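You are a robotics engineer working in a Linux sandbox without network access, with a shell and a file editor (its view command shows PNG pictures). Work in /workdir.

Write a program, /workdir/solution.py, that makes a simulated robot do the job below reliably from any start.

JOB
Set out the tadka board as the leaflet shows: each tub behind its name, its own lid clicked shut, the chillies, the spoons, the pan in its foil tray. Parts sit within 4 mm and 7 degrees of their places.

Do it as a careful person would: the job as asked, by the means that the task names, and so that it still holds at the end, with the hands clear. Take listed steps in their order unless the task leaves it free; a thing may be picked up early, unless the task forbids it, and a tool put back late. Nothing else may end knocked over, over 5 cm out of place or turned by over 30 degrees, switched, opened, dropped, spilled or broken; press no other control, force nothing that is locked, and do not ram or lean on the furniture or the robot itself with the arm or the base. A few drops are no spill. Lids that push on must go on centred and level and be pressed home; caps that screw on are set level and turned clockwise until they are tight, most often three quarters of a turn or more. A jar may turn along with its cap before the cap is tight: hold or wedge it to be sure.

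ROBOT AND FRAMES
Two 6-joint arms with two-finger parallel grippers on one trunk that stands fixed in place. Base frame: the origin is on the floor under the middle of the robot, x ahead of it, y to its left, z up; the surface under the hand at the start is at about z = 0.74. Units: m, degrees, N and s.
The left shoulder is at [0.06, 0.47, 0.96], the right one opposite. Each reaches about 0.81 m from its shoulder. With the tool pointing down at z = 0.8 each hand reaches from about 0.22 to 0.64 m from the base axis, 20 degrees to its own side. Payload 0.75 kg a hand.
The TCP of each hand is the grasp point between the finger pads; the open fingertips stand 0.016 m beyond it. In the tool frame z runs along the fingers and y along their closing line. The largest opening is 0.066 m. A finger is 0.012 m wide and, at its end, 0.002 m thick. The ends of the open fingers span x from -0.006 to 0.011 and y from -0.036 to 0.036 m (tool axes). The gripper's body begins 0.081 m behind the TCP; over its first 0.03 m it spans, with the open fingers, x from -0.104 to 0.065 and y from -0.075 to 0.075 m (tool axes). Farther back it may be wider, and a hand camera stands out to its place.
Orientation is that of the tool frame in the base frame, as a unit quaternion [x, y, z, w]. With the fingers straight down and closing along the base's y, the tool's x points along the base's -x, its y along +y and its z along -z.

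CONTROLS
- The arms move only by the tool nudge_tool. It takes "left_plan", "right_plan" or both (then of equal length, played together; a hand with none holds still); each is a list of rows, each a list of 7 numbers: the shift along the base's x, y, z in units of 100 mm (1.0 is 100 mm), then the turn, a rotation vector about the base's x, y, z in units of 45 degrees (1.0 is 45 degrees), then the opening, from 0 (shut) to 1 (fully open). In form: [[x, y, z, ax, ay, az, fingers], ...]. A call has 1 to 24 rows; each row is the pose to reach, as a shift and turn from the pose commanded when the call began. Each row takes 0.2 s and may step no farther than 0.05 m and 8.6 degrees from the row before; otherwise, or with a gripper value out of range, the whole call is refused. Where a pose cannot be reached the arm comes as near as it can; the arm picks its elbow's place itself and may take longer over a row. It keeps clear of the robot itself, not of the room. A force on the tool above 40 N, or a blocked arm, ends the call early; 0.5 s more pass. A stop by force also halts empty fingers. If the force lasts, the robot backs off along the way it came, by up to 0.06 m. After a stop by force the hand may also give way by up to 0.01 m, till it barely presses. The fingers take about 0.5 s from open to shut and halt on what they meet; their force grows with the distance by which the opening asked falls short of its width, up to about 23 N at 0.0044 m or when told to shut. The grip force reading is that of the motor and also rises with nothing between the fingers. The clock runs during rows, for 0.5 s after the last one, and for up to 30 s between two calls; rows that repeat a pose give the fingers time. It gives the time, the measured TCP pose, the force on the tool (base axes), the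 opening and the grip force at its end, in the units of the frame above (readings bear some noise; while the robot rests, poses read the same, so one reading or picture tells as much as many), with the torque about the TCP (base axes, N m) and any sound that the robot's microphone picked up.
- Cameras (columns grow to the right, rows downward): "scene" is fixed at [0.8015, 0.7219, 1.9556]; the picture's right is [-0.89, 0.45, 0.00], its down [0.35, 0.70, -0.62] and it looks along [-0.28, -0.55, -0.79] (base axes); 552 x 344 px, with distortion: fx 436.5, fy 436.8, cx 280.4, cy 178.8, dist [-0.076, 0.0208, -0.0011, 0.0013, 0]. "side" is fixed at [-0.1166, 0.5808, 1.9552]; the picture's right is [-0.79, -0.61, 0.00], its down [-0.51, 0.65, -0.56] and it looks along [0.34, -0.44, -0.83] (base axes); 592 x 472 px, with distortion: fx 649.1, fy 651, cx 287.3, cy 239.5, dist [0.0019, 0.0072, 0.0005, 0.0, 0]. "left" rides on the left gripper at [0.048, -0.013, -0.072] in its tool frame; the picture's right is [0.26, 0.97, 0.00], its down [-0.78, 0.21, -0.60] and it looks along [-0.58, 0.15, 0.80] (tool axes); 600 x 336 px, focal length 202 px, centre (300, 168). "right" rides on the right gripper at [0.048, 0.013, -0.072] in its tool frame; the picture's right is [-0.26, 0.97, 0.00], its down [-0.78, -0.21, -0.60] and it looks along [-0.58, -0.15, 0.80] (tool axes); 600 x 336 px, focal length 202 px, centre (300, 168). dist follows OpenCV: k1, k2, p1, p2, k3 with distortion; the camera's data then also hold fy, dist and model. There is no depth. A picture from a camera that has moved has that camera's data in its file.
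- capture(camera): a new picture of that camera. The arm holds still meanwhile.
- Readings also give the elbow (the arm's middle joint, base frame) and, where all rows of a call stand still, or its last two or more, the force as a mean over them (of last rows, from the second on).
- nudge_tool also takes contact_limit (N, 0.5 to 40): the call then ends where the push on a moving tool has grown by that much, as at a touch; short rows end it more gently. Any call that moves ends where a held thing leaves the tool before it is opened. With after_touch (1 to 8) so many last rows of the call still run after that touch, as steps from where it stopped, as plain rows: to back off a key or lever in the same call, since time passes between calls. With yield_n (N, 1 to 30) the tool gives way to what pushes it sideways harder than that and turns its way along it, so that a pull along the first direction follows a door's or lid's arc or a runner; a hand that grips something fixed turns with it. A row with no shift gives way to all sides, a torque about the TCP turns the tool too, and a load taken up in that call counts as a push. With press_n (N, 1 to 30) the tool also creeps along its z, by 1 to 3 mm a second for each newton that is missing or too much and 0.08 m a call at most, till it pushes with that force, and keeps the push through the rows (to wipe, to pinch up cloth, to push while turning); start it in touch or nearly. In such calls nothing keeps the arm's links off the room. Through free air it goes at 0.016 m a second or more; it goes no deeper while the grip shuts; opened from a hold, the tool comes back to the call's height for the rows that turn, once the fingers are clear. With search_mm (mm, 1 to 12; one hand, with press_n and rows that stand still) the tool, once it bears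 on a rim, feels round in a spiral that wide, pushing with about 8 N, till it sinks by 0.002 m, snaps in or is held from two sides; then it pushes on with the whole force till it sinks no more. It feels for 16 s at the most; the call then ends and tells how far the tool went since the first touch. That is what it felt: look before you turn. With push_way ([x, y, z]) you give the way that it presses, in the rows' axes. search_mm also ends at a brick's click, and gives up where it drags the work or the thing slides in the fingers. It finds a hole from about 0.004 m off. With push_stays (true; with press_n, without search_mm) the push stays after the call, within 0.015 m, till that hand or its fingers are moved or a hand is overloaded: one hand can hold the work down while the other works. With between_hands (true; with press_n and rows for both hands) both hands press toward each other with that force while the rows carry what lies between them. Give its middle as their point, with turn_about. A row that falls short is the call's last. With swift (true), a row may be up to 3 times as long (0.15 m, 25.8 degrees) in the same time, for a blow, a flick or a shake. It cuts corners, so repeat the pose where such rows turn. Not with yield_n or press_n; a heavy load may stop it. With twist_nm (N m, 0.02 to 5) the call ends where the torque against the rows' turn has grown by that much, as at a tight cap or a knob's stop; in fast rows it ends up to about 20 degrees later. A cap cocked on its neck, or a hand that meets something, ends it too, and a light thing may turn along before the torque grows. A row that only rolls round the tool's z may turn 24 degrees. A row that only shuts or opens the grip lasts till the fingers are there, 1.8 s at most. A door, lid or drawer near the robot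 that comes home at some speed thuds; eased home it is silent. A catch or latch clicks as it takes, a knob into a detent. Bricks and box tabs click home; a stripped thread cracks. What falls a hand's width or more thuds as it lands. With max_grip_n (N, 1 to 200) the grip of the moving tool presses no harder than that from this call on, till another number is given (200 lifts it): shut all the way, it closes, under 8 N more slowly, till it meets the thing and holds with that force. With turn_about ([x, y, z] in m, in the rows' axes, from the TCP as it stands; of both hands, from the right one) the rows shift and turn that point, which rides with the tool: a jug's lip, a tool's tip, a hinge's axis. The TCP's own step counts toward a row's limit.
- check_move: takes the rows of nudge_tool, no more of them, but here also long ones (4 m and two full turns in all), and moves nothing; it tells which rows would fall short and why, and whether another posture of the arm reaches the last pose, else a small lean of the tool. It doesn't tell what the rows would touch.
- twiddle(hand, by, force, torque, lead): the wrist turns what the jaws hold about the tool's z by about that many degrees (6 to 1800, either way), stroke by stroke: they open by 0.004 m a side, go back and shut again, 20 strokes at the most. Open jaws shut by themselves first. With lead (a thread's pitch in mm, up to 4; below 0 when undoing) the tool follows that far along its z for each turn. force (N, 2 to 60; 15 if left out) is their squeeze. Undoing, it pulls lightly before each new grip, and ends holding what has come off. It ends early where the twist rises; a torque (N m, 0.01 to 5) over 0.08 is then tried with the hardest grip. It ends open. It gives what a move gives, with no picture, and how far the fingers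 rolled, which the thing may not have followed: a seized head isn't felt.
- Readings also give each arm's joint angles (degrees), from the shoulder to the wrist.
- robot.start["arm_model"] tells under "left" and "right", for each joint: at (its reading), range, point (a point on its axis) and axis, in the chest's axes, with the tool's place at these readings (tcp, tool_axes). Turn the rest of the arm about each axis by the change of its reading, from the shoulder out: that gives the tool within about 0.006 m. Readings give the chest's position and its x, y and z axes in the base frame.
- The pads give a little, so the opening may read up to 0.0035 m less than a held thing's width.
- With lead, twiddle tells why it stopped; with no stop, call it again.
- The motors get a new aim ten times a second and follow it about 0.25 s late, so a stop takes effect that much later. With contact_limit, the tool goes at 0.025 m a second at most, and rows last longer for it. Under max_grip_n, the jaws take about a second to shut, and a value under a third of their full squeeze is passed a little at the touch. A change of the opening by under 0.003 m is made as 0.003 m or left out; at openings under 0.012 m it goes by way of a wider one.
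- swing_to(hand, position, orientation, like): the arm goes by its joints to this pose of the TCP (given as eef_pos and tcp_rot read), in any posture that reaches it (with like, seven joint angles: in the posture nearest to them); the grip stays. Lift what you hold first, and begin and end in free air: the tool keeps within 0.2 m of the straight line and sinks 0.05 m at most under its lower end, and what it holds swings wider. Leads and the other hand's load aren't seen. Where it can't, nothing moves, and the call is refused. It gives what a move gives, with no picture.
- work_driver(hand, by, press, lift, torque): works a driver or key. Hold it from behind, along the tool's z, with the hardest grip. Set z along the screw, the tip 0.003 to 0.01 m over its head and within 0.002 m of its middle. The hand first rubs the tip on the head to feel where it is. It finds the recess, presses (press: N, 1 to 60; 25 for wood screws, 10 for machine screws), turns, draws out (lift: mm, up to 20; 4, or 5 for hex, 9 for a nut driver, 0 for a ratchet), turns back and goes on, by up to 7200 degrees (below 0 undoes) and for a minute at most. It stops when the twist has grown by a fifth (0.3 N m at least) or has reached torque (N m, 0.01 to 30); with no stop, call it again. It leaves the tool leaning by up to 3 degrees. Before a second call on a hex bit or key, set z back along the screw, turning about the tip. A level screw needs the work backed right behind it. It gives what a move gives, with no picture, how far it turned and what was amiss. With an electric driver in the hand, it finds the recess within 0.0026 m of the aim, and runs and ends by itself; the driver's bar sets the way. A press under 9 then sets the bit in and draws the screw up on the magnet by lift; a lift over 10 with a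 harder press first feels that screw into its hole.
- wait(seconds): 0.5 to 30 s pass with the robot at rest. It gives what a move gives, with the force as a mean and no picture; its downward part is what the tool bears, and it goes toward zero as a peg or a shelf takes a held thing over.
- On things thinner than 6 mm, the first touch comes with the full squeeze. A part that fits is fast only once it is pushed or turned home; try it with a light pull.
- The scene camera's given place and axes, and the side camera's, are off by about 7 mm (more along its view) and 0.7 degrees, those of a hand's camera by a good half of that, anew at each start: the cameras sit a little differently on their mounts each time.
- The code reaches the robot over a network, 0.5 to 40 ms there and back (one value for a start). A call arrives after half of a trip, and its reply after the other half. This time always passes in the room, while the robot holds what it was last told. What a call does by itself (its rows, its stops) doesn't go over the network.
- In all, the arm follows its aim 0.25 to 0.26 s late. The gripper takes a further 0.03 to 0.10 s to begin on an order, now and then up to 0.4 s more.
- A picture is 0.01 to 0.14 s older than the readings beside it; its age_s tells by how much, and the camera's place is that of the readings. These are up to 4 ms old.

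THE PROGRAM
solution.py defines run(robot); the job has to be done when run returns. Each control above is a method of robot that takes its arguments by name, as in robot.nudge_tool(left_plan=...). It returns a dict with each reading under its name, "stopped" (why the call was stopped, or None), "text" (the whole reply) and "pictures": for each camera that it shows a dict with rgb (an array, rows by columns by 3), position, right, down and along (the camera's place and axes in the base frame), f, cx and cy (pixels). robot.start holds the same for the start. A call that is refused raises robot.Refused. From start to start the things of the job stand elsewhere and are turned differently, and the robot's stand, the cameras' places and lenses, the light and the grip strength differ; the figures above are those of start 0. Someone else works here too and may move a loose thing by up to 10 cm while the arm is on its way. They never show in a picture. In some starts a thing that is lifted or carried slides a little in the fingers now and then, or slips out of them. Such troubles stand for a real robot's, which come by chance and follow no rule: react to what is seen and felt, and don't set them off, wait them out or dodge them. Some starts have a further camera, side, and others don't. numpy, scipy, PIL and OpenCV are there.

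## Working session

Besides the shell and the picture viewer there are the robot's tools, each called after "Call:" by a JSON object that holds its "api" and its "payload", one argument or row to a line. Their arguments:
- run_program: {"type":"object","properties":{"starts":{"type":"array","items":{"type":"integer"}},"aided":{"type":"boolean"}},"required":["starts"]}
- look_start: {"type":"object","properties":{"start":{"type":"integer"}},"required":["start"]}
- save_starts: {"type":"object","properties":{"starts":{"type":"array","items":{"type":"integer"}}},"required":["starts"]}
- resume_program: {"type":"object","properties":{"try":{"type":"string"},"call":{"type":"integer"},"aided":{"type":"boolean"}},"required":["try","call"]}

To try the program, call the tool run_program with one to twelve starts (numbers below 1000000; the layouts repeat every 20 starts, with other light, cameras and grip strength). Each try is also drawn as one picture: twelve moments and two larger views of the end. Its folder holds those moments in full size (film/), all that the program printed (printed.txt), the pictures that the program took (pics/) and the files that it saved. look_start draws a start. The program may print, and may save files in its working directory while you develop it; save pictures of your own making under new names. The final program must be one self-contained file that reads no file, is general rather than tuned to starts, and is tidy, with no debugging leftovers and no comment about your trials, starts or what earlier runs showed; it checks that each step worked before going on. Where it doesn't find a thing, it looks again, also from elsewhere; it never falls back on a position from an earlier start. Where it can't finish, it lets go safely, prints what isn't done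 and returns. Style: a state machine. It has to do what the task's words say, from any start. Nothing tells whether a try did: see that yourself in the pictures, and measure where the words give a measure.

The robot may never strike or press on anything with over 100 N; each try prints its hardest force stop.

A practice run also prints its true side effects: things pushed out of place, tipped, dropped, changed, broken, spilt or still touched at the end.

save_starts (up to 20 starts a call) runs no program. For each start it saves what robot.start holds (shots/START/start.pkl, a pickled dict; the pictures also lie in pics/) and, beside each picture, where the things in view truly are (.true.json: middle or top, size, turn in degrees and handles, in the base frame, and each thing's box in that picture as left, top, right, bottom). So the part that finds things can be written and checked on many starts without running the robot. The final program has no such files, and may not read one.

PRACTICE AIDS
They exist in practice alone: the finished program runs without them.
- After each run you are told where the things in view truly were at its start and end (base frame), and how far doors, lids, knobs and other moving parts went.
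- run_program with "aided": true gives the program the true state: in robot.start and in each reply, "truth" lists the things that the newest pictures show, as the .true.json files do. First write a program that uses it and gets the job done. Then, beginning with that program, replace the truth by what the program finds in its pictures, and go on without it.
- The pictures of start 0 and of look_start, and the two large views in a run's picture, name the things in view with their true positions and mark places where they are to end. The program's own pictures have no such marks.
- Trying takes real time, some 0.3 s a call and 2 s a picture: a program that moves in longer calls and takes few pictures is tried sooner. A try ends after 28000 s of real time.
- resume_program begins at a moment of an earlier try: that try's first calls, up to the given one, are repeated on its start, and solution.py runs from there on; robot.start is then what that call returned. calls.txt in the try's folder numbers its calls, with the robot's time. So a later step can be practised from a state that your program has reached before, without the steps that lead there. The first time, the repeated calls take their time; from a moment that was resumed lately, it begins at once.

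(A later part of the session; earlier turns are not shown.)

View /workdir/view/a.png

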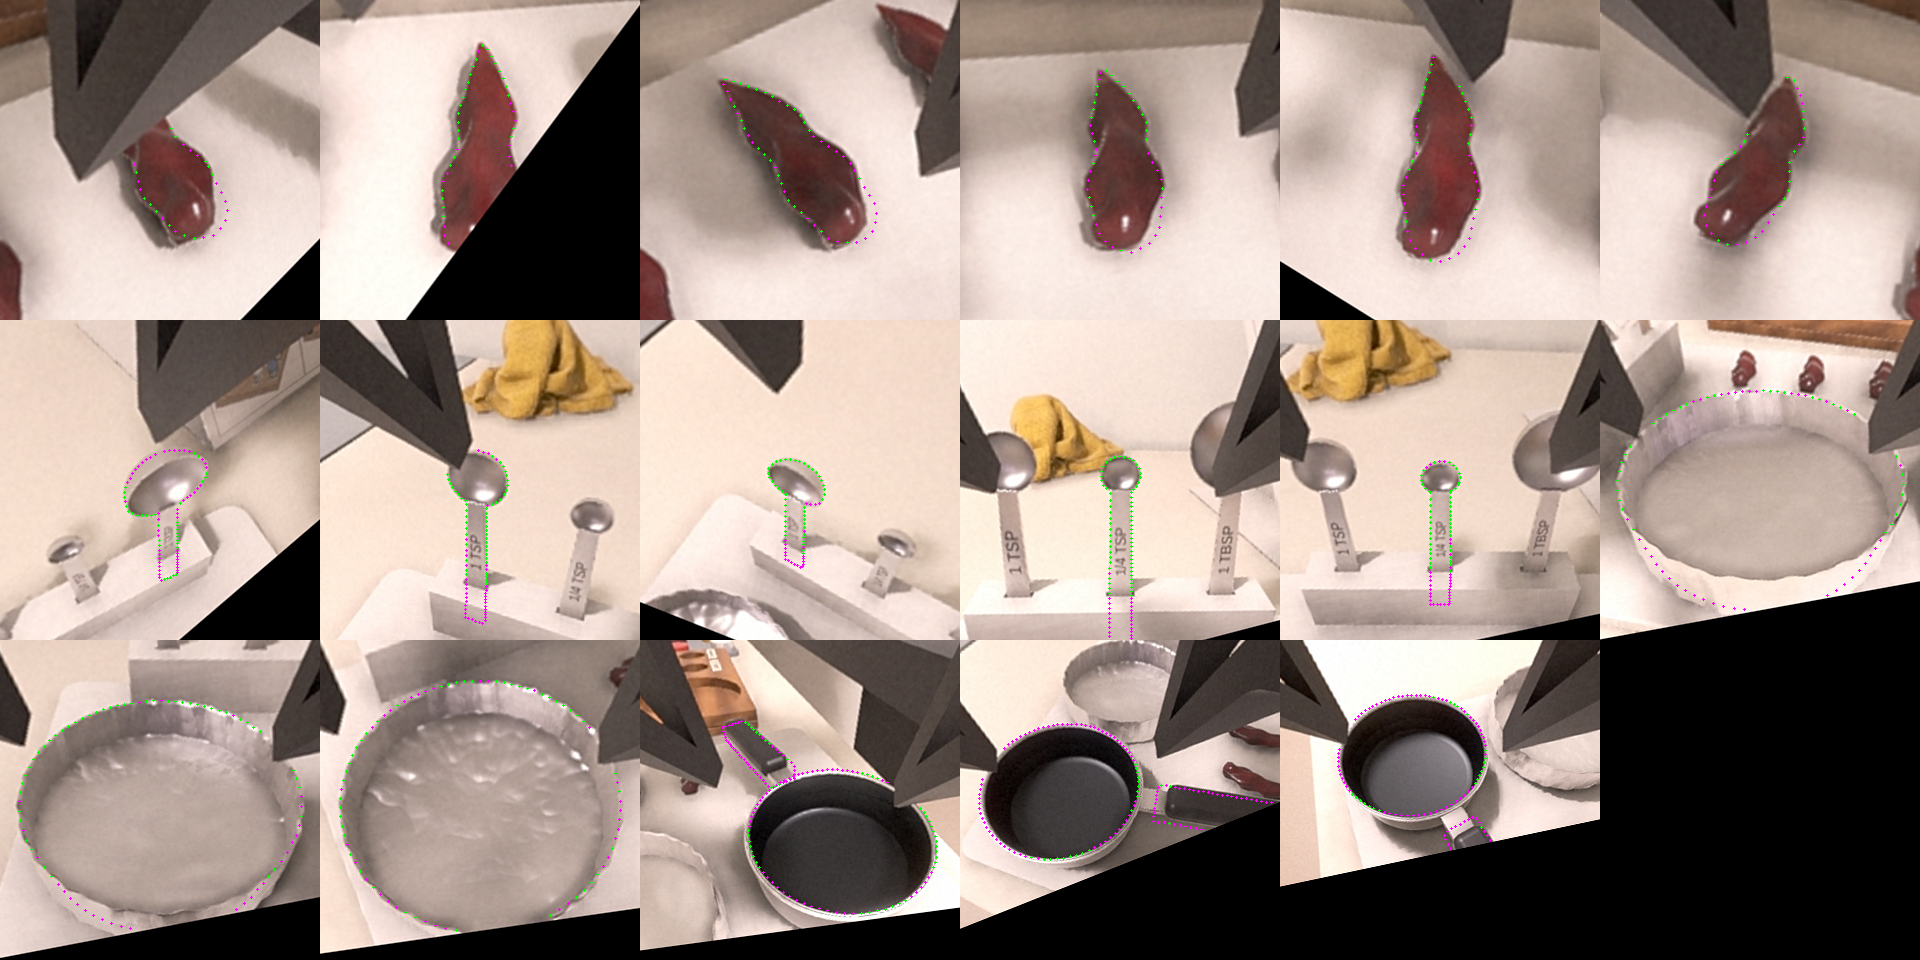

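```bash
cd /workdir && cat >> dev/util.py <<'E'
def fit_shape(items,x0,sd,reaches=(6,4,3,2,1.5),thr=.04):
    """items(x) -> list of (view, outline in world); counts may vary with x"""
    x=np.array(x0,float); x0=x.copy(); sd=np.array(sd,float)
    for reach in reaches:
        M=[]
        for v,o in items(x):
            o=o[v.sees(o.points)]; off,ac=find_edges(v,o,reach,thr); ok=np.isfinite(off); M.append((v.project(o.points)+off[:,None]*ac)[ok])
        def res(x):
            r=[]
            for (v,o),m in zip(items(x),M):
                if not len(m): continue
                p,n=v.normals(o); j=((m[:,None]-p)**2).sum(-1).argmin(1); r.append(((m-p[j])*n[j]).sum(1))
            return np.concatenate(r)
        r=res(x); J=np.array([np.clip(res(x-d)-res(x+d),-1,1)/.1 for d in np.diag(sd*.05)]).T
        u=(x-x0)/sd; s=np.zeros(len(x)); sc=max(.4,reach/4)
        for _ in range(6):
            e=r-J@s; W=J.T/(1+(e/sc)**2)/(4*sc*sc); H=W@J+np.eye(len(x)); s=np.linalg.solve(H,W@r-u)
        x=x+s*sd
    print('n',len(r),'median |e|',np.median(abs(e)).round(3),'in .9',(abs(e)<.9).mean().round(2))
    return x,np.sqrt(np.diag(np.linalg.inv(H)))*sd
def seen_as(v,shape,place): return (v,shape(apply(inverse(place),v.eye)).placed(place))
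def near_views(V,p,d,n=9): return sorted([v for v in V if v.shows(v.project(p)) and norm(v.eye-p)<d],key=lambda v:norm(v.eye-p))[:n]
E
cat > dev/sh4.py <<'E'
from util import *
tr=shot_truth(0); ims=[]
XS=[-30,-28,-24,-19,-12,-6,-1,8,18,30]
def pod2(st):
    a=np.arange(16)*math.pi/8
    return np.vstack([np.c_[np.full(16,x),y+w*np.cos(a),z+h*np.sin(a)] for x,y,w,z,h in st])*MM
def cl(x):
    st=np.c_[XS,x[:40].reshape(10,4)]; st[0,0]+=x[40]; st[-1,0]+=x[41]
    return [pod2(st[:5]),pod2(st[3:7]),pod2(st[6:])]
V=views('009_start20','chilli')+views('009_start20','pan'); C=[truth_pose(t) for t in tr if 'chilli' in t['name']]
NV=[near_views(V,c[:3,3],.2,5) for c in C]
def items(x):
    c=cl(x); return [seen_as(v,lambda e:Outline(PAINTS['red']).silhouette(c,e,1.2*MM,RISES),shifted(C[i],[*x[42+2*i:44+2*i]*MM,0])) for i in range(3) for v in NV[i]]
x0=np.r_[np.ravel([[3,2,6,1.5],[3,4.5,6,3],[2,6,6,4],[1,7.5,6,5],[0,9,6,6],[0,8,6,5],[0,6,6,4],[0,7.5,6,5],[1,5,6,3],[3,.7,6,.5]]),0,0,np.zeros(6)]
x,s=fit_shape(items,x0,np.r_[[1.5,1,.7,.7]*10,1,1,[.6]*6],reaches=(6,4,3,2,2,1.5),thr=.06); print(np.c_[XS,x[:40].reshape(10,4)].round(1),x[40:])
V=views('009_start20','pan')+views('009_start20','foil')+views('009_start20','chilli')
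P=truth_pose([t for t in tr if 'pan' in t['name']][0]); NV=near_views(V,P[:3,3],.3,9)
def shp(x):
    R,z,x0,x1,w,z0,z1,dz=x[:8]
    h=np.vstack([block((x0,),(-w+2,w-2),(z0,z1)),block((x0,),(-w,w),(z0+2,z1-2)),block((x1,),(-w+2,w-2),(z0+dz,z1+dz)),block((x1,),(-w,w),(z0+2+dz,z1-2+dz))])
    return lambda e:Outline().arc((0,0,z*MM),R*MM,90,FALLS).silhouette([h],e,2*MM,FALLS)
x,s=fit_shape(lambda x:[seen_as(v,shp(x),twisted(P,[0,0,x[10]*DEG,*x[8:10]*MM,0],P[:3,3])) for v in NV],[50,42,68,148,10,29,41,0,0,0,0],[2,2,4,4,2,3,3,3,2,2,1],thr=.08); print('pan R z x0 x1 w z0 z1 dz',x,s)
P=truth_pose([t for t in tr if 'foil' in t['name']][0]); NV=near_views(V,P[:3,3],.3,9)
def shp(x):
    def f(e):
        a=math.atan2(e[1],e[0]); return Outline().arc((0,0,x[1]*MM),x[0]*MM,90).arc((0,0,x[3]*MM),x[2]*MM,40,middle=a+math.pi,span=2.6).arc((0,0,x[5]*MM),x[4]*MM,30,middle=a,span=1.4)
    return f
x,s=fit_shape(lambda x:[seen_as(v,shp(x),shifted(P,[*x[6:8]*MM,0])) for v in NV],[60.5,26,58,1,59,0,0,0],[2,2,2,1,2,.3,2,2],reaches=(4,3,2,1.5),thr=.02); print('foil rim R z floor R z foot R z',x,s)
for v in NV[:6]:
    im,proj=closeup(v,P[:3,3]+[0,0,.013],.15,320); dots(im,proj(seen_as(v,shp(x),shifted(P,[*x[6:8]*MM,0]))[1].points),1); ims.append(im)
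sheet('a',ims,6)
E
cd dev && time python sh4.py
```

```text
n 847 median |e| 0.378 in .9 0.83
[[-30.    3.4   1.8   5.8   1.7]
 [-28.    3.1   5.    6.1   3.8]
 [-24.    1.6   6.    5.9   3.9]
 [-19.    1.1   7.5   6.2   4.8]
 [-12.    0.2   9.6   6.2   5. ]
 [ -6.   -0.5   8.1   5.8   5.2]
 [ -1.   -0.7   5.8   6.1   5. ]
 [  8.   -0.2   8.    5.1   4.7]
 [ 18.    0.9   5.3   5.5   4.1]
 [ 30.    2.8   0.9   5.6   0.3]] [ 1.12  0.14 -1.03 -0.03 -0.62 -0.94 -0.04 -0.59]
n 726 median |e| 0.332 in .9 0.91
pan R z x0 x1 w z0 z1 dz [ 50.37  36.69  69.87 144.67  10.15  31.42  43.56  -1.22   0.26  -0.33   0.  ] [0.03 0.08 0.16 0.52 0.12 0.31 0.36 0.44 0.05 0.05 0.05]
n 970 median |e| 0.676 in .9 0.61
foil rim R z floor R z foot R z [60.58 28.29 59.37  0.21 58.92  0.07  0.13 -0.91] [0.05 0.09 0.27 0.3  0.14 0.23 0.07 0.06]
real	0m9.154s
user	0m9.749s
sys	0m0.199s
```

View /workdir/view/a.png

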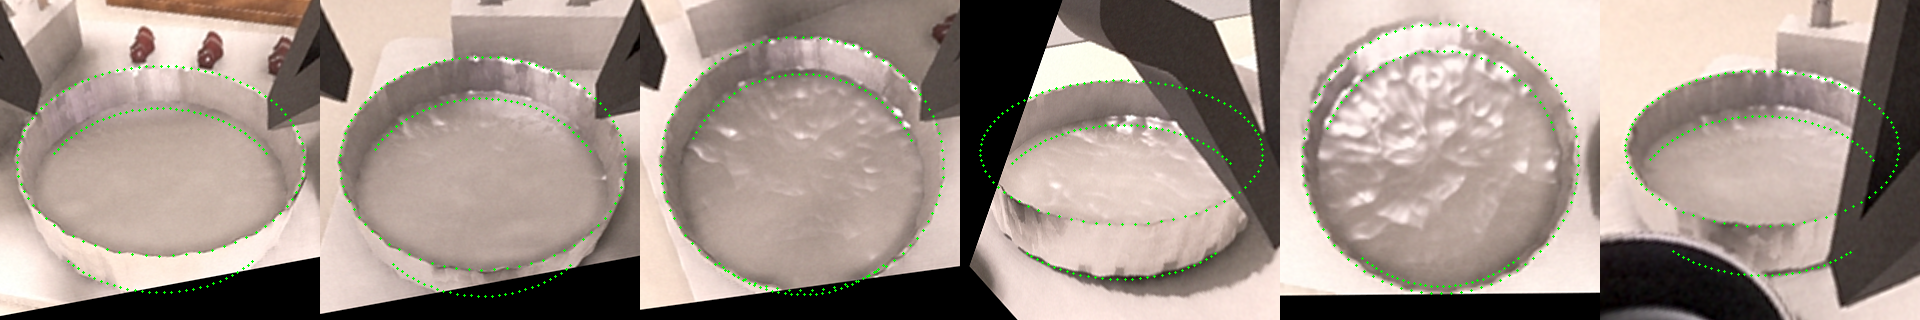

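```bash
cd /workdir && python - <<'E'
p='/workdir/src/26_things.py'; s=open(p).read()
a=s.index('def pod('); b=s.index('class Spoon(')
s=s[:a]+'''def pod(*stations):
    """A cloud of oval rings across x, from their x, y, half width and half height in mm."""
    angles = np.arange(16) * math.pi / 8
    return np.vstack([np.c_[np.full(16, x), y + wide * np.cos(angles), 6 + high * np.sin(angles)]
                      for x, y, wide, high in stations]) * MM


class Chilli(Thing):
    paint = PAINTS["red"]
    step = RISES
    spacing = 2.2 * MM
    clouds = (pod((-29.5, 3.4, 1.8, 1.7), (-28, 3.1, 5, 3.8), (-19, 1.1, 7.3, 4.8)),
              pod((-21, 1.2, 6.7, 4.5), (-12, 0.2, 9.6, 5.2), (-6, -0.5, 8.1, 5.2), (-1, -0.7, 5.8, 5)),
              pod((-3, -0.7, 5.8, 5), (8, -0.2, 8, 5), (18, 0.9, 5.3, 4.1), (30, 2.8, 0.9, 0.4)))


'''+s[b:]
a=s.index('class Foil(')
s=s[:a]+'''class Foil(Thing):
    symmetric = True
    clouds = (rings((60.5, 0), (60.5, 27)),)

    def shape(self, eye):
        outline = Outline().arc((0, 0, 27.5 * MM), 60.6 * MM, 96)
        toward = math.atan2(eye[1], eye[0])
        outline.arc((0, 0, 1.5 * MM), 59.6 * MM, 30, middle=toward + math.pi, span=2.4)
        if math.hypot(eye[0], eye[1]) > 0.08:
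            outline.arc((0, 0, 0), 59.6 * MM, 16, middle=toward, span=1.3)
        return outline


class Pan(Thing):
    clouds = (rings((47, 0), (53, 8), (53, 37)),
              np.vstack([block((70, 146), (-8.2, 8.2), (31, 43)), block((70, 146), (-10.2, 10.2), (33, 41))]))

    def shape(self, eye):
        rim = Outline().arc((0, 0, 36.7 * MM), 50.4 * MM, 90, FALLS)
        return rim.silhouette(self.clouds[1:], eye, self.spacing, FALLS)
'''
open(p,'w').write(s)
E
cat > dev/sh5.py <<'E'
from util import *
ims=[]; items_=[]
sets=[]
for run,s in (('009_start20',0),('010_start17',17),('010_start19',19),('010_start13',13),('010_start14',14)):
    V=views(run,'spoon')[:3]+views(run,'foil')+views(run,'chilli') if s==0 else views(run)
    for t in shot_truth(s):
        if 'spoon' in t['name']:
            g=truth_pose(t); sets.append((t['name'].split()[0],g,near_views(V,apply(g,[0,0,.09]),.26,6)))
for name,x0 in (('large',[109.5,20.5,13.5]),('medium',[102.7,14.3,9.5]),('small',[97,9,5.5])):
    S=[s for s in sets if s[0]==name]
    def shp(x):
        zc,R,D,w0,w1,dy=x[:6]; bowl=pose((0,dy*MM,zc*MM),rot_x(-math.pi/2))
        cap=apply(bowl,rings(*[(R*math.cos(a),D*math.sin(a)) for a in np.arange(5)*21*DEG],count=32))
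        h=np.vstack([block((-w0,w0),(-1,1),(34,)),block((-w1,w1),(-1,1),(zc-R+1,))])
        def f(e):
            o=Outline().silhouette([h,cap],e,1.5*MM); return o[o.points[:,2]>.036]
        return f
    def items(x):
        f=shp(x); return [seen_as(v,f,twisted(g,np.r_[x[6+6*i:9+6*i]*DEG,x[9+6*i:12+6*i]*MM],apply(g,[0,0,.065]))) for i,(n,g,vs) in enumerate(S) for v in vs]
    x,s=fit_shape(items,np.r_[x0,6,4.7,0,np.zeros(6*len(S))],np.r_[1,1,2,1,1,1,[1.5,1.5,1,1.5,1.5,.5]*len(S)],reaches=(4,3,2,1.5),thr=.03)
    print(name,'zc R D w0 w1 dy',x[:6],s[:6]); print(x[6:].reshape(-1,6).round(1))
    for v,o in items(x)[:6]:
        im,proj=closeup(v,o.points.mean(0),.12,320); dots(im,proj(o.points),1,r=0); ims.append(im)
sheet('a',ims,6)
E
cd dev && time python sh5.py
```

```text
n 1300 median |e| 0.438 in .9 0.75
large zc R D w0 w1 dy [108.67  20.67  15.38   5.97   4.11  -1.1 ] [0.26 0.04 0.27 0.11 0.1  0.18]
[[-0.2  2.8 -0.4 -0.6 -1.5  1.1]
 [-1.1 -3.8 -0.2 -0.5  2.6 -0.8]
 [-0.1  0.8  0.8  1.9 -1.5 -0.4]
 [-1.1 -2.3 -1.1 -0.9  0.6 -0.2]
 [ 0.2  1.  -0.5  0.9  2.   0.2]]
n 882 median |e| 0.31 in .9 0.82
medium zc R D w0 w1 dy [103.68  14.38  10.45   5.75   4.3   -0.63] [0.29 0.07 0.38 0.11 0.1  0.25]
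[[-0.1  1.4  0.1  0.5 -1.9  0. ]
 [-1.4 -1.2  0.1 -1.5 -2.4 -0. ]
 [ 1.1  1.   0.1 -0.2  3.9  0.1]
 [-1.6 -1.1  0.6 -2.2 -1.5 -0.2]
 [-0.7  1.6 -0.   3.8  1.5  0.4]]
n 833 median |e| 0.312 in .9 0.81
small zc R D w0 w1 dy [97.35  8.91  2.78  6.14  4.24 -0.18] [0.24 0.07 0.44 0.09 0.08 0.23]
[[ 0.1  0.1  0.4  0.2 -2.1  0.5]
 [-1.   0.1 -0.   0.6  0.9  0.1]
 [ 0.3  1.5 -0.1 -2.1  0.3 -0. ]
 [ 0.9 -0.7  0.1  0.7  1.2 -0.2]
 [-0.2 -0.4 -0.   2.1  1.6 -0. ]]
real	0m12.091s
user	0m13.081s
sys	0m0.428s
```

View /workdir/view/a.png

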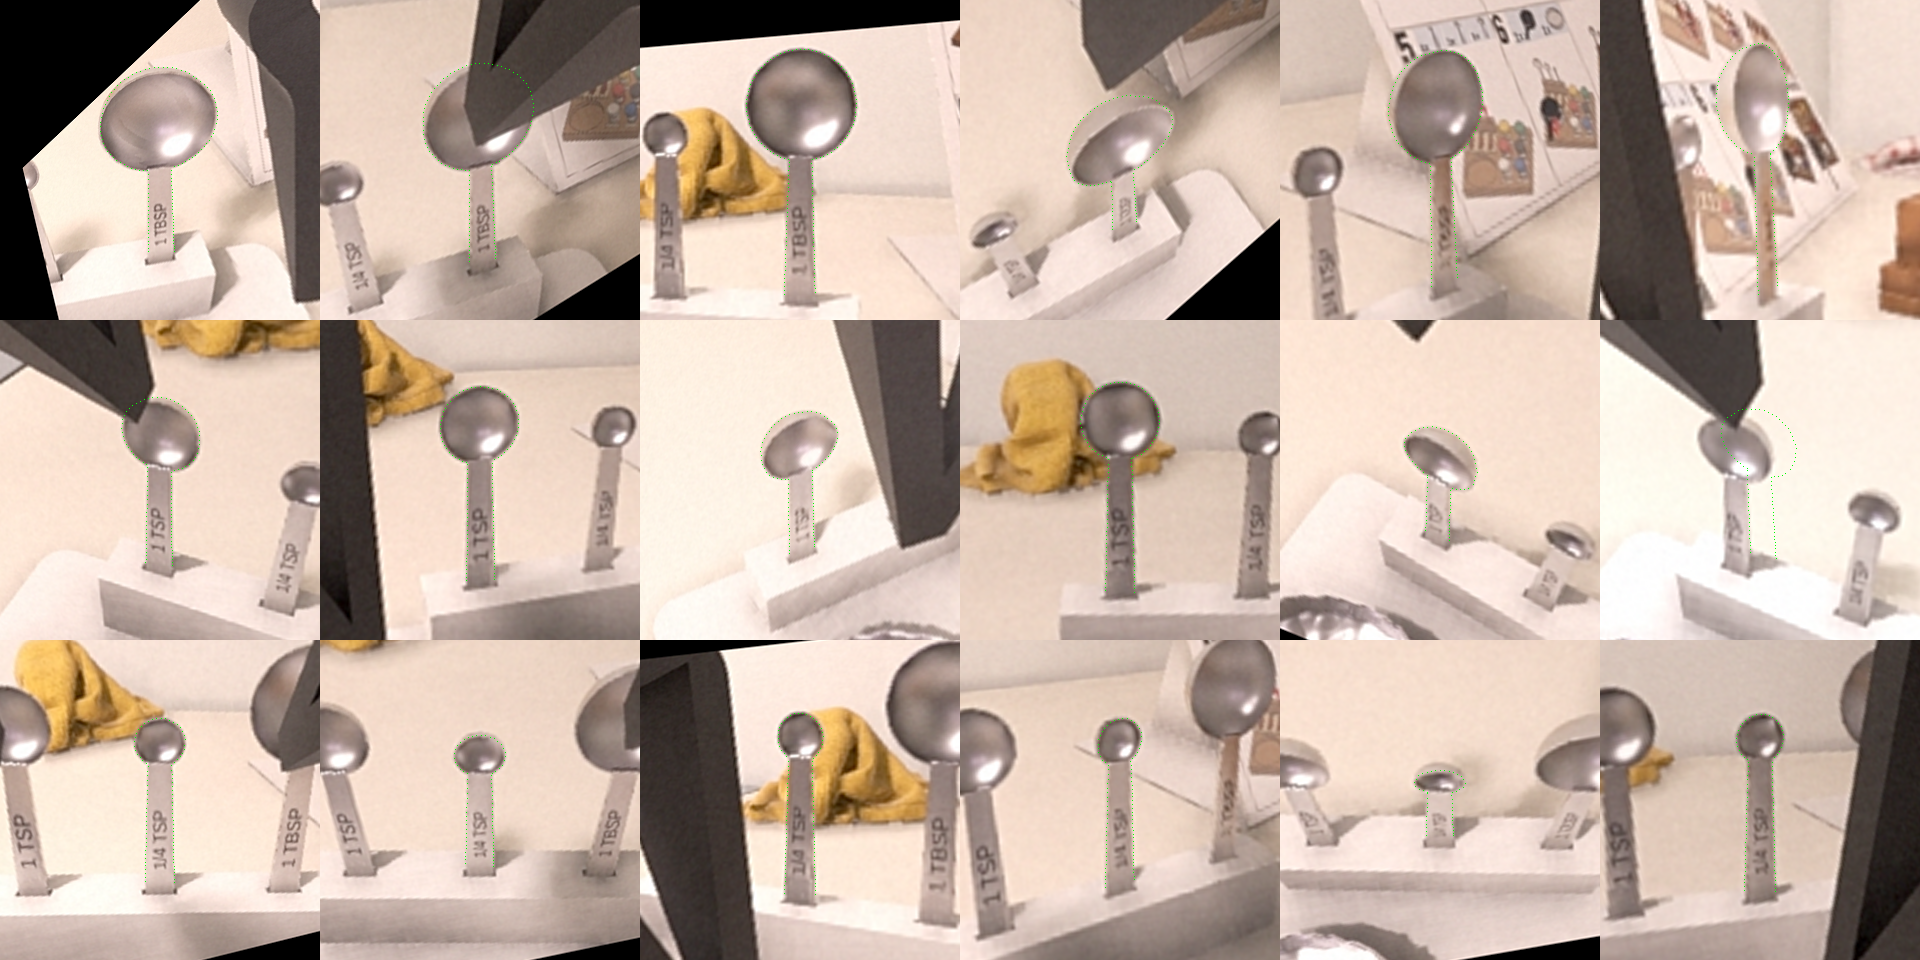

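```bash
cd /workdir && python - <<'E'
p='/workdir/src/26_things.py'; s=open(p).read()
a=s.index('class Thing:'); b=s.index('def pod(')
s=s[:a]+'''@dataclass
class Rest:
    """A way to lie: the pose over a point of the support, the yaws to try, and the likely supports."""
    attitude: np.ndarray
    yaws: int
    heights: tuple = (MAT_TOP, TABLE, BOARD_TOP)


class Thing:
    """clouds: its convex pieces; typical_eye: whence its outline is typical; grain: the search's step."""
    paint = PLAIN
    step = EITHER
    spacing = 3 * MM
    symmetric = False
    clouds = ()
    rests = (Rest(np.eye(4), 1),)
    typical_eye = np.array([0.13, 0.0, 0.2])
    grain = 4 * MM

    def __init__(self, name):
        self.name = name
        self.place = None
        self.body = [box_round(cloud, len(cloud) > 90 and cloud[:, 2].min() == 0) for cloud in self.clouds]
        low, high = np.vstack(self.clouds).min(0), np.vstack(self.clouds).max(0)
        self.middle, self.reach = (low + high) / 2, norm(high - low) / 2

    def shape(self, eye):
        return Outline(self.paint).silhouette(self.clouds, eye, self.spacing, self.step)

    def solids(self):
        return [] if self.place is None else [solid.placed(self.place) for solid in self.body]


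class Board(Thing):
    clouds = (block((-145, 145), (-130, 130), (-26, 0)), block((-135.4, -10.8), (11, 93), (0, 6.2)),
              block((-135.3, -10.9), (103, 124.8), (0, 36)))
    rests = (Rest(np.eye(4), 60, (BOARD_TOP,)),)
    typical_eye = UP
    grain = 10 * MM

    def shape(self, eye):
        return board_shape(eye)


class Mat(Thing):
    clouds = (block((-160, 160), (-125, 125), (0, 9)),)
    rests = (Rest(np.eye(4), 90, (TABLE,)),)
    typical_eye = UP
    grain = 8 * MM

    def shape(self, eye):
        return Outline().rectangle(-0.16, 0.16, -0.125, 0.125, 9 * MM, 8 * MM)


class Holder(Thing):
    clouds = (block((-75, 75), (-13, 13), (0, 36)),)
    rests = (Rest(np.eye(4), 60, (MAT_TOP, TABLE)),)
    typical_eye = UP

    def shape(self, eye):
        return Outline().rectangle(-0.075, 0.075, -0.013, 0.013, 36 * MM, self.spacing)


class Tub(Thing):
    step = RISES
    symmetric = True
    clouds = (rings((18.5, 0), (20.3, 0.8), (21, 2.5), (21, 48)),)

    def __init__(self, name, colour):
        super().__init__(name)
        self.paint = PAINTS[colour]


class Lid(Thing):
    step = RISES
    symmetric = True
    spacing = 2.5 * MM
    clouds = (rings((24, 0), (24, 11.6), (23.3, 12.6)),)

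    def __init__(self, name, colour):
        super().__init__(name)
        self.paint = PAINTS[colour]


'''+s[b:]
s=s.replace('''    spacing = 2.2 * MM
    clouds = (pod(''','''    spacing = 2.2 * MM
    rests = (Rest(np.eye(4), 24),)
    typical_eye = UP
    clouds = (pod(''')
a=s.index('class Spoon('); b=s.index('class Foil(')
s=s[:a]+'''class Spoon(Thing):
    """Its hollow faces -y."""
    spacing = 2.2 * MM
    typical_eye = np.array([0.0, -1.0, 0.1])
    grain = 3 * MM

    def __init__(self, name, length, radius, depth):
        self.bowl = pose((0, -0.7 * MM, (length - radius) * MM), rot_x(-math.pi / 2))
        self.radius = radius * MM
        cap = rings(*[(radius * math.cos(a), depth * math.sin(a)) for a in np.arange(5) * 21 * DEG], count=24)
        handle = [block((-half, half), (-1, 1), (z,)) for half, z in ((5.8, 0), (6, 33), (4.2, length - 2 * radius + 1))]
        self.clouds = (np.vstack(handle), apply(self.bowl, cap))
        rise = math.atan2(depth - 1.7, length - radius)
        face_up = pose((0, 0, 1 * MM), rot_x(rise - math.pi / 2)) 
        face_down = pose((0, 0, 1.7 * MM), rot_z(math.pi) @ rot_x(math.pi / 2))
        lying = [Rest(shifted(attitude, [0, -self.bowl[2, 3], 0]), 48) for attitude in (face_up, face_down)]
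        self.rests = (Rest(pose((0, 0, 4 * MM)), 8, (MAT_TOP, TABLE)), *lying)
        super().__init__(name)

    def shape(self, eye):
        outline = Outline().arc((0, 0, 0), self.radius, 30 * int(eye[1] < 0)).placed(self.bowl)
        return outline.silhouette(self.clouds, eye, self.spacing)


'''+s[b:]
s=s.replace('''class Pan(Thing):
''','''class Pan(Thing):
    rests = (Rest(np.eye(4), 36),)
    typical_eye = UP
    grain = 6 * MM
''')
open(p,'w').write(s)
p='/workdir/dev/util.py'; s=open(p).read()
s=s.replace("dict(large=(130,20.5,13.5),medium=(117,14.3,9.5),small=(106,9,5.5))","dict(large=(129.7,20.7,15),medium=(117.6,14.4,10.3),small=(106.2,9,6))"); open(p,'w').write(s)
E
cat > src/40_find.py <<'E'


# ----------------------------------------------------------------------------------------------
# Finding a thing anywhere on the table.
# ----------------------------------------------------------------------------------------------
TABLE_AREA = np.array([[0.18, -0.62], [0.82, 0.62]])
SIGHT = 0.45


def likely_places(thing, views, rest, height, area, count):
    """The poses, lying in this way, at which the thing's outline best agrees with the views."""
    xs, ys = (np.arange(low, high, thing.grain) for low, high in area.T)
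    grid = np.stack(np.meshgrid(xs, ys, [height], indexing="ij"), -1).reshape(-1, 3)
    yaws = np.arange(rest.yaws) * 2 * math.pi / rest.yaws
    outline = thing.shape(thing.typical_eye).thinned(30 + round(200 * thing.reach)).placed(rest.attitude)
    total, weight = np.zeros((2, len(grid), len(yaws)), np.float32)
    for view in views:
        slopes = view.slopes(thing.paint, 0.5 * thing.grain / MM)
        offsets = view.eye - grid
        distances = np.linalg.norm(offsets, axis=1)
        ahead = -offsets @ view.camera[:3, 2] > 0.4 * distances
        cells, turns = np.nonzero((ahead & (distances < SIGHT + thing.reach))[:, None]
                                  & (total > 0.15 * (weight - 0.6)))
        for first in range(0, len(cells), 4000):
            cell, turn = cells[first:first + 4000], turns[first:first + 4000]
            facing = np.arctan2(offsets[cell, 1], offsets[cell, 0]) if rest.yaws == 1 else yaws[turn]
            agreed, seen = sweep(view, slopes, outline, grid[cell], facing)
            nearness = np.minimum(1, (0.25 + thing.reach) / distances[cell]) ** 2
            total[cell, turn] += agreed * nearness
            weight[cell, turn] += seen * nearness
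    scores = total / (weight + 1)
    best = peaks_of(scores.max(1).reshape(len(xs), -1), count)
    return [(pose(grid[cell], rot_z(yaws[scores[cell].argmax()])) @ rest.attitude,scores[cell].max()) for cell in best]


def views_of(thing, place, views, solids, count):
    """The views that show most of the thing from nearest."""
    points = apply(place, thing.shape(thing.typical_eye).thinned(24).points)
    worth = [view.sees(points, solids).mean() / norm(view.eye - points.mean(0)) for view in views]
    return [views[k] for k in np.argsort(worth)[::-1][:count] if worth[k] > 0.6 / (SIGHT + thing.reach)]
E
cat > dev/f1.py <<'E'
from util import *
run=sys.argv[1]; s=int(run.split('start')[1])%20; V=views(run); tr=shot_truth(s)
for t in tr[1:]:
    th=make(t['name']); g=truth_pose(t); t0=time.time()
    rest=th.rests[1] if t['tilt']>45 else th.rests[0]
    C=likely_places(th,V,rest,TABLE if t['tilt']>45 else MAT_TOP,TABLE_AREA,4); t1=time.time(); out=[]
    for c,sc in C:
        vs=views_of(th,c,V,(),4)
        if not vs: out.append('-'); continue
        f=fit_outline(vs,th.shape,c,spread([0,0,0 if th.symmetric else 10*DEG],[4*MM,4*MM,1*MM]),centre=apply(c,th.middle))
        d=twist_between(g,f.place)
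        out.append(f"[{sc:.2f} d{norm(apply(g,th.middle)-apply(f.place,th.middle))/MM:.0f} {'' if th.symmetric else round(d[2]/DEG)} n{f.seen} s{f.share:.2f} p{f.painted:.1f}]")
    print(f"{t['name'][:10]:10} {t1-t0:.1f}s {time.time()-t1:.1f}s",' '.join(out))
E
cd dev && python f1.py 010_start17
```

```text
ghee tub   0.4s 0.0s [0.58 d5  n233 s0.63 p0.8] [0.23 d254  n228 s0.27 p0.5] [0.12 d78  n209 s0.66 p0.1] [0.09 d250  n167 s0.09 p0.2]
hing tub   0.4s 0.0s [0.25 d173  n223 s0.22 p0.5] [0.22 d5  n208 s0.67 p0.3] [0.07 d45  n230 s0.10 p0.2] [0.06 d153  n223 s0.01 p0.2]
cumin tub  0.4s 0.0s [0.55 d4  n234 s0.79 p0.9] [0.26 d228  n219 s0.19 p0.5] [0.09 d628  n219 s0.13 p0.2] [0.08 d637  n184 s0.09 p0.1]
mustard tu 0.5s 0.0s [0.58 d5  n221 s0.75 p1.0] [0.49 d110  n234 s0.71 p0.1] [0.47 d88  n228 s0.76 p0.8] [0.46 d72  n209 s0.79 p0.7]
garlic tub 0.5s 0.0s [0.39 d4  n202 s0.93 p1.0] [0.28 d214  n191 s0.25 p1.0] [0.21 d239  n244 s0.36 p0.8] [0.20 d606  n220 s0.21 p1.0]
turmeric t 0.4s 0.0s [0.26 d5  n228 s0.71 p0.3] [0.25 d258  n232 s0.28 p0.5] [0.09 d45  n220 s0.08 p0.1] [0.07 d252  n230 s0.11 p0.1]
large ghee 8.2s 0.1s [0.39 d9 1 n509 s0.68 p1.0] [0.32 d573 -90 n513 s0.35 p1.0] [0.32 d555 -91 n480 s0.40 p1.0] [0.31 d561 -100 n508 s0.27 p1.0]
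medium cum 7.8s 0.1s [0.40 d19 -179 n349 s0.62 p1.0] [0.34 d649 88 n453 s0.49 p1.0] [0.33 d648 91 n457 s0.36 p1.0] [0.33 d264 84 n448 s0.40 p1.0]
small hing 6.7s 0.1s [0.38 d216 84 n371 s0.42 p1.0] [0.37 d12 175 n342 s0.68 p1.0] [0.36 d600 98 n379 s0.36 p1.0] [0.35 d596 89 n414 s0.48 p1.0]
foil drip  1.0s 0.0s [0.48 d10  n518 s0.70 p1.0] [0.42 d150  n474 s0.32 p1.0] [0.42 d324  n475 s0.43 p1.0] [0.41 d150  n461 s0.30 p1.0]
black tadk 10.4s 0.1s [0.56 d10 1 n509 s0.81 p1.0] [0.34 d387 156 n524 s0.26 p1.0] [0.32 d410 158 n554 s0.21 p1.0] [0.32 d386 152 n531 s0.26 p1.0]
whole chil 5.3s 0.1s [0.38 d96 19 n212 s0.95 p0.4] [0.31 d10 1 n228 s0.92 p0.5] [0.31 d53 -1 n221 s0.93 p0.5] [0.26 d450 -115 n206 s0.22 p0.8]
whole chil 5.3s 0.1s [0.38 d36 21 n212 s0.95 p0.4] [0.31 d72 3 n228 s0.92 p0.5] [0.31 d9 1 n221 s0.93 p0.5] [0.26 d451 -113 n206 s0.22 p0.8]
whole chil 5.2s 0.1s [0.38 d9 1 n212 s0.95 p0.4] [0.31 d114 -17 n228 s0.92 p0.5] [0.31 d51 -19 n221 s0.93 p0.5] [0.26 d468 -133 n206 s0.22 p0.8]
yellow lid 0.3s 0.0s [0.58 d4  n242 s0.73 p0.8] [0.23 d255  n236 s0.29 p0.6] [0.15 d282  n235 s0.19 p0.5] [0.10 d218  n222 s0.08 p0.2]
```

```bash
cd /workdir && cat > dev/f2.py <<'E'
from util import *
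runs=[os.path.basename(r) for r in sorted(glob.glob('/workdir/runs/010_*'))]
for run in runs:
    s=int(run.split('start')[1])%20; V=views(run); tr=shot_truth(s); rec,cal=load_cal(run); b=board_truth(tr); d=twist_between(b,cal.board)
    print(run,'board',(d[3:5]/MM).round(1),round(d[2]/DEG,1),'R',(cal.errors('right')[0]/DEG).round(1),(cal.errors('right')[2,3:]/MM).round(1),'L',(cal.errors('left')[0]/DEG).round(1),(cal.errors('left')[2,3:]/MM).round(1))
    out=[]
    for t in tr[1:7]+tr[12:13]:
        th=make(t['name']); g=truth_pose(t); vs=views_of(th,g,V,(),4)
        f=fit_outline(vs,th.shape,g,spread([0,0,0 if th.symmetric else 3*DEG],[5*MM,5*MM,3*MM]),search=8,tries=2); H=[]
        for v in vs:
            o=seen_as(v,th.shape,f.place)[1]; o=o[v.sees(o.points)]; p,n=v.normals(o); H.append(v.sample(v.hsv,p+2*n,cv2.INTER_NEAREST))
        H=np.vstack(H); h=(H[:,0]+180)%360-180 if t['name'][:3]!='tur' and t['name'][:3]!='hin' else H[:,0]
        out.append('%s h%.0f..%.0f s%.2f..%.2f v%.0f z%.1f'%(t['name'][:3],*np.percentile(h,[25,75]),*np.percentile(H[:,1],[25,75]),np.median(H[:,2]),(f.place[2,3]-g[2,3])/MM))
    print('   ','|'.join(out))
E
cd dev && python f2.py
```

```text
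010_start10 board [ 4.4 -4.3] -0.0 R [ 0.4  0.1 -0.5 -2.5  0.  -2.7] [-2.4  2.5  5.7] L [-0.6  0.5 -0.7  1.2 -1.1 -1.8] [ 4. -0.  1.]
    ghe h36..39 s0.60..0.86 v103 z-1.3|hin h57..138 s0.23..0.40 v49 z1.2|cum h3..6 s0.61..0.83 v77 z-1.4|mus h-11..15 s0.08..0.21 v27 z-1.8|gar h19..28 s0.11..0.17 v117 z0.8|tur h223..261 s0.22..0.46 v62 z0.7|who h0..3 s0.37..0.52 v80 z1.1
010_start13 board [-6.1  2.1] 0.5 R [-0.2 -0.3 -0.   1.9  1.1  2.6] [ 5.1 -0.7  0.8] L [ 0.7 -0.1  0.  -1.5  2.4  4.9] [-5.5  2.3  7.4]
    ghe h33..36 s0.60..0.84 v111 z-0.9|hin h57..118 s0.22..0.36 v52 z1.7|cum h4..9 s0.60..0.78 v90 z-0.8|mus h2..17 s0.17..0.29 v33 z-1.7|gar h20..25 s0.18..0.23 v142 z2.0|tur h224..294 s0.17..0.32 v71 z2.4|who h3..6 s0.33..0.47 v86 z-0.8
010_start14 board [5.6 0.2] 0.1 R [ 0.1 -0.3  0.2 -0.4 -1.9  4.8] [ 4.5  2.2 -0.4] L [-0.1  0.5 -0.6  0.9  0.  -1.1] [ 1.6 -4.   0.7]
    ghe h34..36 s0.65..0.84 v128 z-1.1|hin h55..117 s0.26..0.36 v57 z2.3|cum h5..9 s0.62..0.82 v94 z0.4|mus h12..21 s0.21..0.31 v36 z-0.7|gar h23..27 s0.20..0.26 v163 z2.0|tur h225..292 s0.17..0.35 v72 z1.5|who h2..5 s0.39..0.53 v101 z0.3
010_start15 board [-6.7 -4. ] -0.1 R [ 0.2 -0.1  0.1 -2.4  3.5 -2. ] [-2.   5.4 -2.1] L [-0.9  0.1  0.4  1.8  0.2 -4.2] [-1.3  2.9  2.4]
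    ghe h35..37 s0.62..0.82 v119 z-1.2|hin h71..142 s0.24..0.35 v65 z0.5|cum h2..7 s0.57..0.79 v92 z-1.2|mus h-37..6 s0.08..0.20 v36 z-2.1|gar h9..21 s0.09..0.15 v147 z0.1|tur h226..271 s0.19..0.38 v73 z1.1|who h0..4 s0.35..0.51 v82 z0.3
010_start17 board [-6.2  1.9] 0.3 R [ 0.4 -0.2  0.1  0.1  0.5  1.8] [-0.7 -0.4 -1.9] L [ 1.5  0.1  0.2 -3.3  3.1  2.9] [-2.8  2.  -5.8]
    ghe h35..37 s0.60..0.85 v132 z-1.2|hin h70..136 s0.23..0.38 v76 z1.3|cum h4..8 s0.59..0.81 v113 z-1.6|mus h2..16 s0.13..0.25 v41 z-1.5|gar h18..27 s0.14..0.20 v176 z1.1|tur h226..282 s0.21..0.39 v80 z0.7|who h-0..2 s0.36..0.49 v106 z-0.1
010_start19 board [ 1.6 -3.8] -0.2 R [ 0.2  0.4 -0.1 -2.3  0.5 -5.2] [-0.2  1.5 -2.7] L [-0.4  0.2 -0.4 -0.1 -1.  -1.9] [-3.4 -0.6 -0.7]
    ghe h37..39 s0.54..0.77 v141 z-1.0|hin h81..147 s0.22..0.36 v77 z2.1|cum h3..8 s0.54..0.71 v116 z-1.7|mus h-17..11 s0.06..0.19 v44 z-2.0|gar h16..27 s0.07..0.12 v172 z2.5|tur h224..261 s0.17..0.43 v92 z1.5|who h-4..1 s0.27..0.41 v96 z-0.5
010_start29 board [-0.8  2.8] -0.1 R [ 1.8  0.   0.2 -5.2 -1.   4.8] [-1.8  2.7  6.9] L [-1.  -0.2  0.1  4.6  0.8 -0.2] [-2.3  2.9 -2.4]
    ghe h36..39 s0.57..0.82 v86 z-1.2|hin h85..151 s0.28..0.39 v37 z0.5|cum h1..5 s0.60..0.81 v66 z-1.1|mus h-77..-11 s0.07..0.13 v21 z-2.0|gar h-12..22 s0.06..0.11 v101 z0.3|tur h226..247 s0.25..0.46 v56 z0.6|who h-7..-0 s0.26..0.40 v69 z0.0
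010_start6 board [ 4.8 -2.1] -0.1 R [-1.1 -0.5 -0.5  2.2  0.6 -0.7] [-1.4  0.6  1.4] L [-1.1  0.4 -0.7  3.1 -0.4 -0.2] [-1.5  3.4  1.3]
    ghe h37..39 s0.59..0.84 v131 z-1.7|hin h71..127 s0.23..0.34 v61 z1.5|cum h4..9 s0.59..0.79 v92 z-1.7|mus h15..28 s0.14..0.24 v38 z-2.0|gar h28..33 s0.15..0.20 v150 z1.3|tur h223..262 s0.14..0.36 v72 z2.1|who h5..10 s0.38..0.54 v94 z1.5
```

```bash
cd /workdir && python - <<'E'
p='/workdir/src/20_vision.py'; s=open(p).read()
s=s.replace('''    """A picture together with the camera's pose."""

    def __init__(self, picture, camera):
        self.rgb = picture["rgb"].astype(np.float32)
        self.smooth = cv2.GaussianBlur(self.rgb, (0, 0), 0.7)
        self.hsv = cv2.cvtColor(self.smooth + 4, cv2.COLOR_RGB2HSV)
''','''    """A picture together with the camera's pose."""

    def __init__(self, picture, camera):
        self.rgb = picture["rgb"].astype(np.float32)
        self.smooth = cv2.GaussianBlur(self.rgb, (0, 0), 0.7)
        self.hsv = None
''')
s=s.replace('''    def painted(self''','''    def balance_colours(self):
        """Takes the colour cast from the covered part, where the grey fingers are."""
        covered = self.smooth[self.free == 0] + 4
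        grey = np.median(covered / covered.mean(1, keepdims=True), 0)
        self.hsv = cv2.cvtColor((self.smooth + 4) / grey, cv2.COLOR_RGB2HSV)

    def painted(self''')
s=s.replace("view.project(outline.points) + 2 * across","view.project(outline.points) + 2.5 * across")
open(p,'w').write(s)
p='/workdir/src/27_gripper.py'; s=open(p).read()
s=s.replace("            view.cover(apply(tool, points))\n","            view.cover(apply(tool, points))\n    view.balance_colours()\n")
open(p,'w').write(s)
p='/workdir/dev/f2.py'; s=open(p).read().replace('p+2*n','p+2.5*n').replace("    print(run,'board'","    if 0: print(run,'board'").replace(" z%.1f'","'").replace(",(f.place[2,3]-g[2,3])/MM","")
s=s.replace("    print('   ','|'.join(out))","""    bb=cal.board; H=np.vstack([v.sample(v.hsv,v.project(apply(bb,[[.074,y,0] for y in(-.06,0,.05,.09)]+[[-.07,-.06,-.013]])),cv2.INTER_NEAREST) for v in V[:4]+V[10:14]]); out.append('board h%.0f..%.0f s%.2f..%.2f'%(*np.percentile(H[:,0],[25,75]),*np.percentile(H[:,1],[25,75])))
    print('|'.join(out))""")
open(p,'w').write(s)
E
cd dev && python f2.py
```

```text
ghe h42..44 s0.58..0.86 v92|hin h71..154 s0.32..0.47 v45|cum h2..6 s0.59..0.83 v71|mus h-133..-3 s0.07..0.14 v25|gar h-138..54 s0.02..0.06 v108|tur h221..243 s0.26..0.56 v66|who h-6..-1 s0.29..0.46 v75|board h23..26 s0.40..0.49
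ghe h42..45 s0.56..0.84 v93|hin h89..153 s0.27..0.41 v49|cum h2..7 s0.55..0.78 v78|mus h-118..3 s0.06..0.16 v27|gar h-148..71 s0.02..0.05 v122|tur h222..249 s0.17..0.46 v66|who h-9..-1 s0.24..0.42 v79|board h22..26 s0.41..0.47
ghe h43..45 s0.56..0.85 v109|hin h86..153 s0.30..0.42 v53|cum h2..8 s0.56..0.78 v82|mus h-111..5 s0.04..0.15 v29|gar h-148..64 s0.02..0.06 v140|tur h222..238 s0.23..0.50 v78|who h-6..0 s0.29..0.46 v94|board h23..26 s0.40..0.49
ghe h42..44 s0.62..0.83 v107|hin h89..155 s0.31..0.42 v63|cum h2..9 s0.54..0.79 v83|mus h-135..-6 s0.08..0.14 v33|gar h-145..72 s0.02..0.06 v132|tur h222..248 s0.22..0.46 v72|who h-7..0 s0.24..0.43 v73|board h23..27 s0.37..0.47
ghe h42..45 s0.56..0.84 v114|hin h92..154 s0.28..0.47 v73|cum h2..8 s0.54..0.80 v99|mus h-131..1 s0.06..0.17 v36|gar h-149..74 s0.02..0.07 v156|tur h222..245 s0.23..0.51 v86|who h-7..-1 s0.28..0.43 v99|board h23..26 s0.34..0.47
ghe h42..44 s0.55..0.81 v129|hin h95..157 s0.27..0.42 v74|cum h2..7 s0.56..0.75 v110|mus h-135..-7 s0.06..0.16 v40|gar h-136..62 s0.02..0.04 v159|tur h222..242 s0.21..0.52 v93|who h-9..-1 s0.23..0.40 v93|board h22..25 s0.30..0.47
ghe h42..45 s0.59..0.85 v81|hin h92..154 s0.35..0.47 v36|cum h1..6 s0.61..0.81 v61|mus h-132..-16 s0.06..0.13 v20|gar h-141..64 s0.03..0.06 v93|tur h222..239 s0.25..0.51 v54|who h-10..-1 s0.21..0.38 v67|board h23..25 s0.38..0.48
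ghe h42..45 s0.54..0.84 v115|hin h94..154 s0.27..0.41 v56|cum h1..8 s0.55..0.80 v81|mus h-136..-1 s0.05..0.14 v32|gar h-140..62 s0.02..0.05 v134|tur h223..238 s0.22..0.51 v75|who h-8..-0 s0.24..0.45 v85|board h23..26 s0.38..0.50
```

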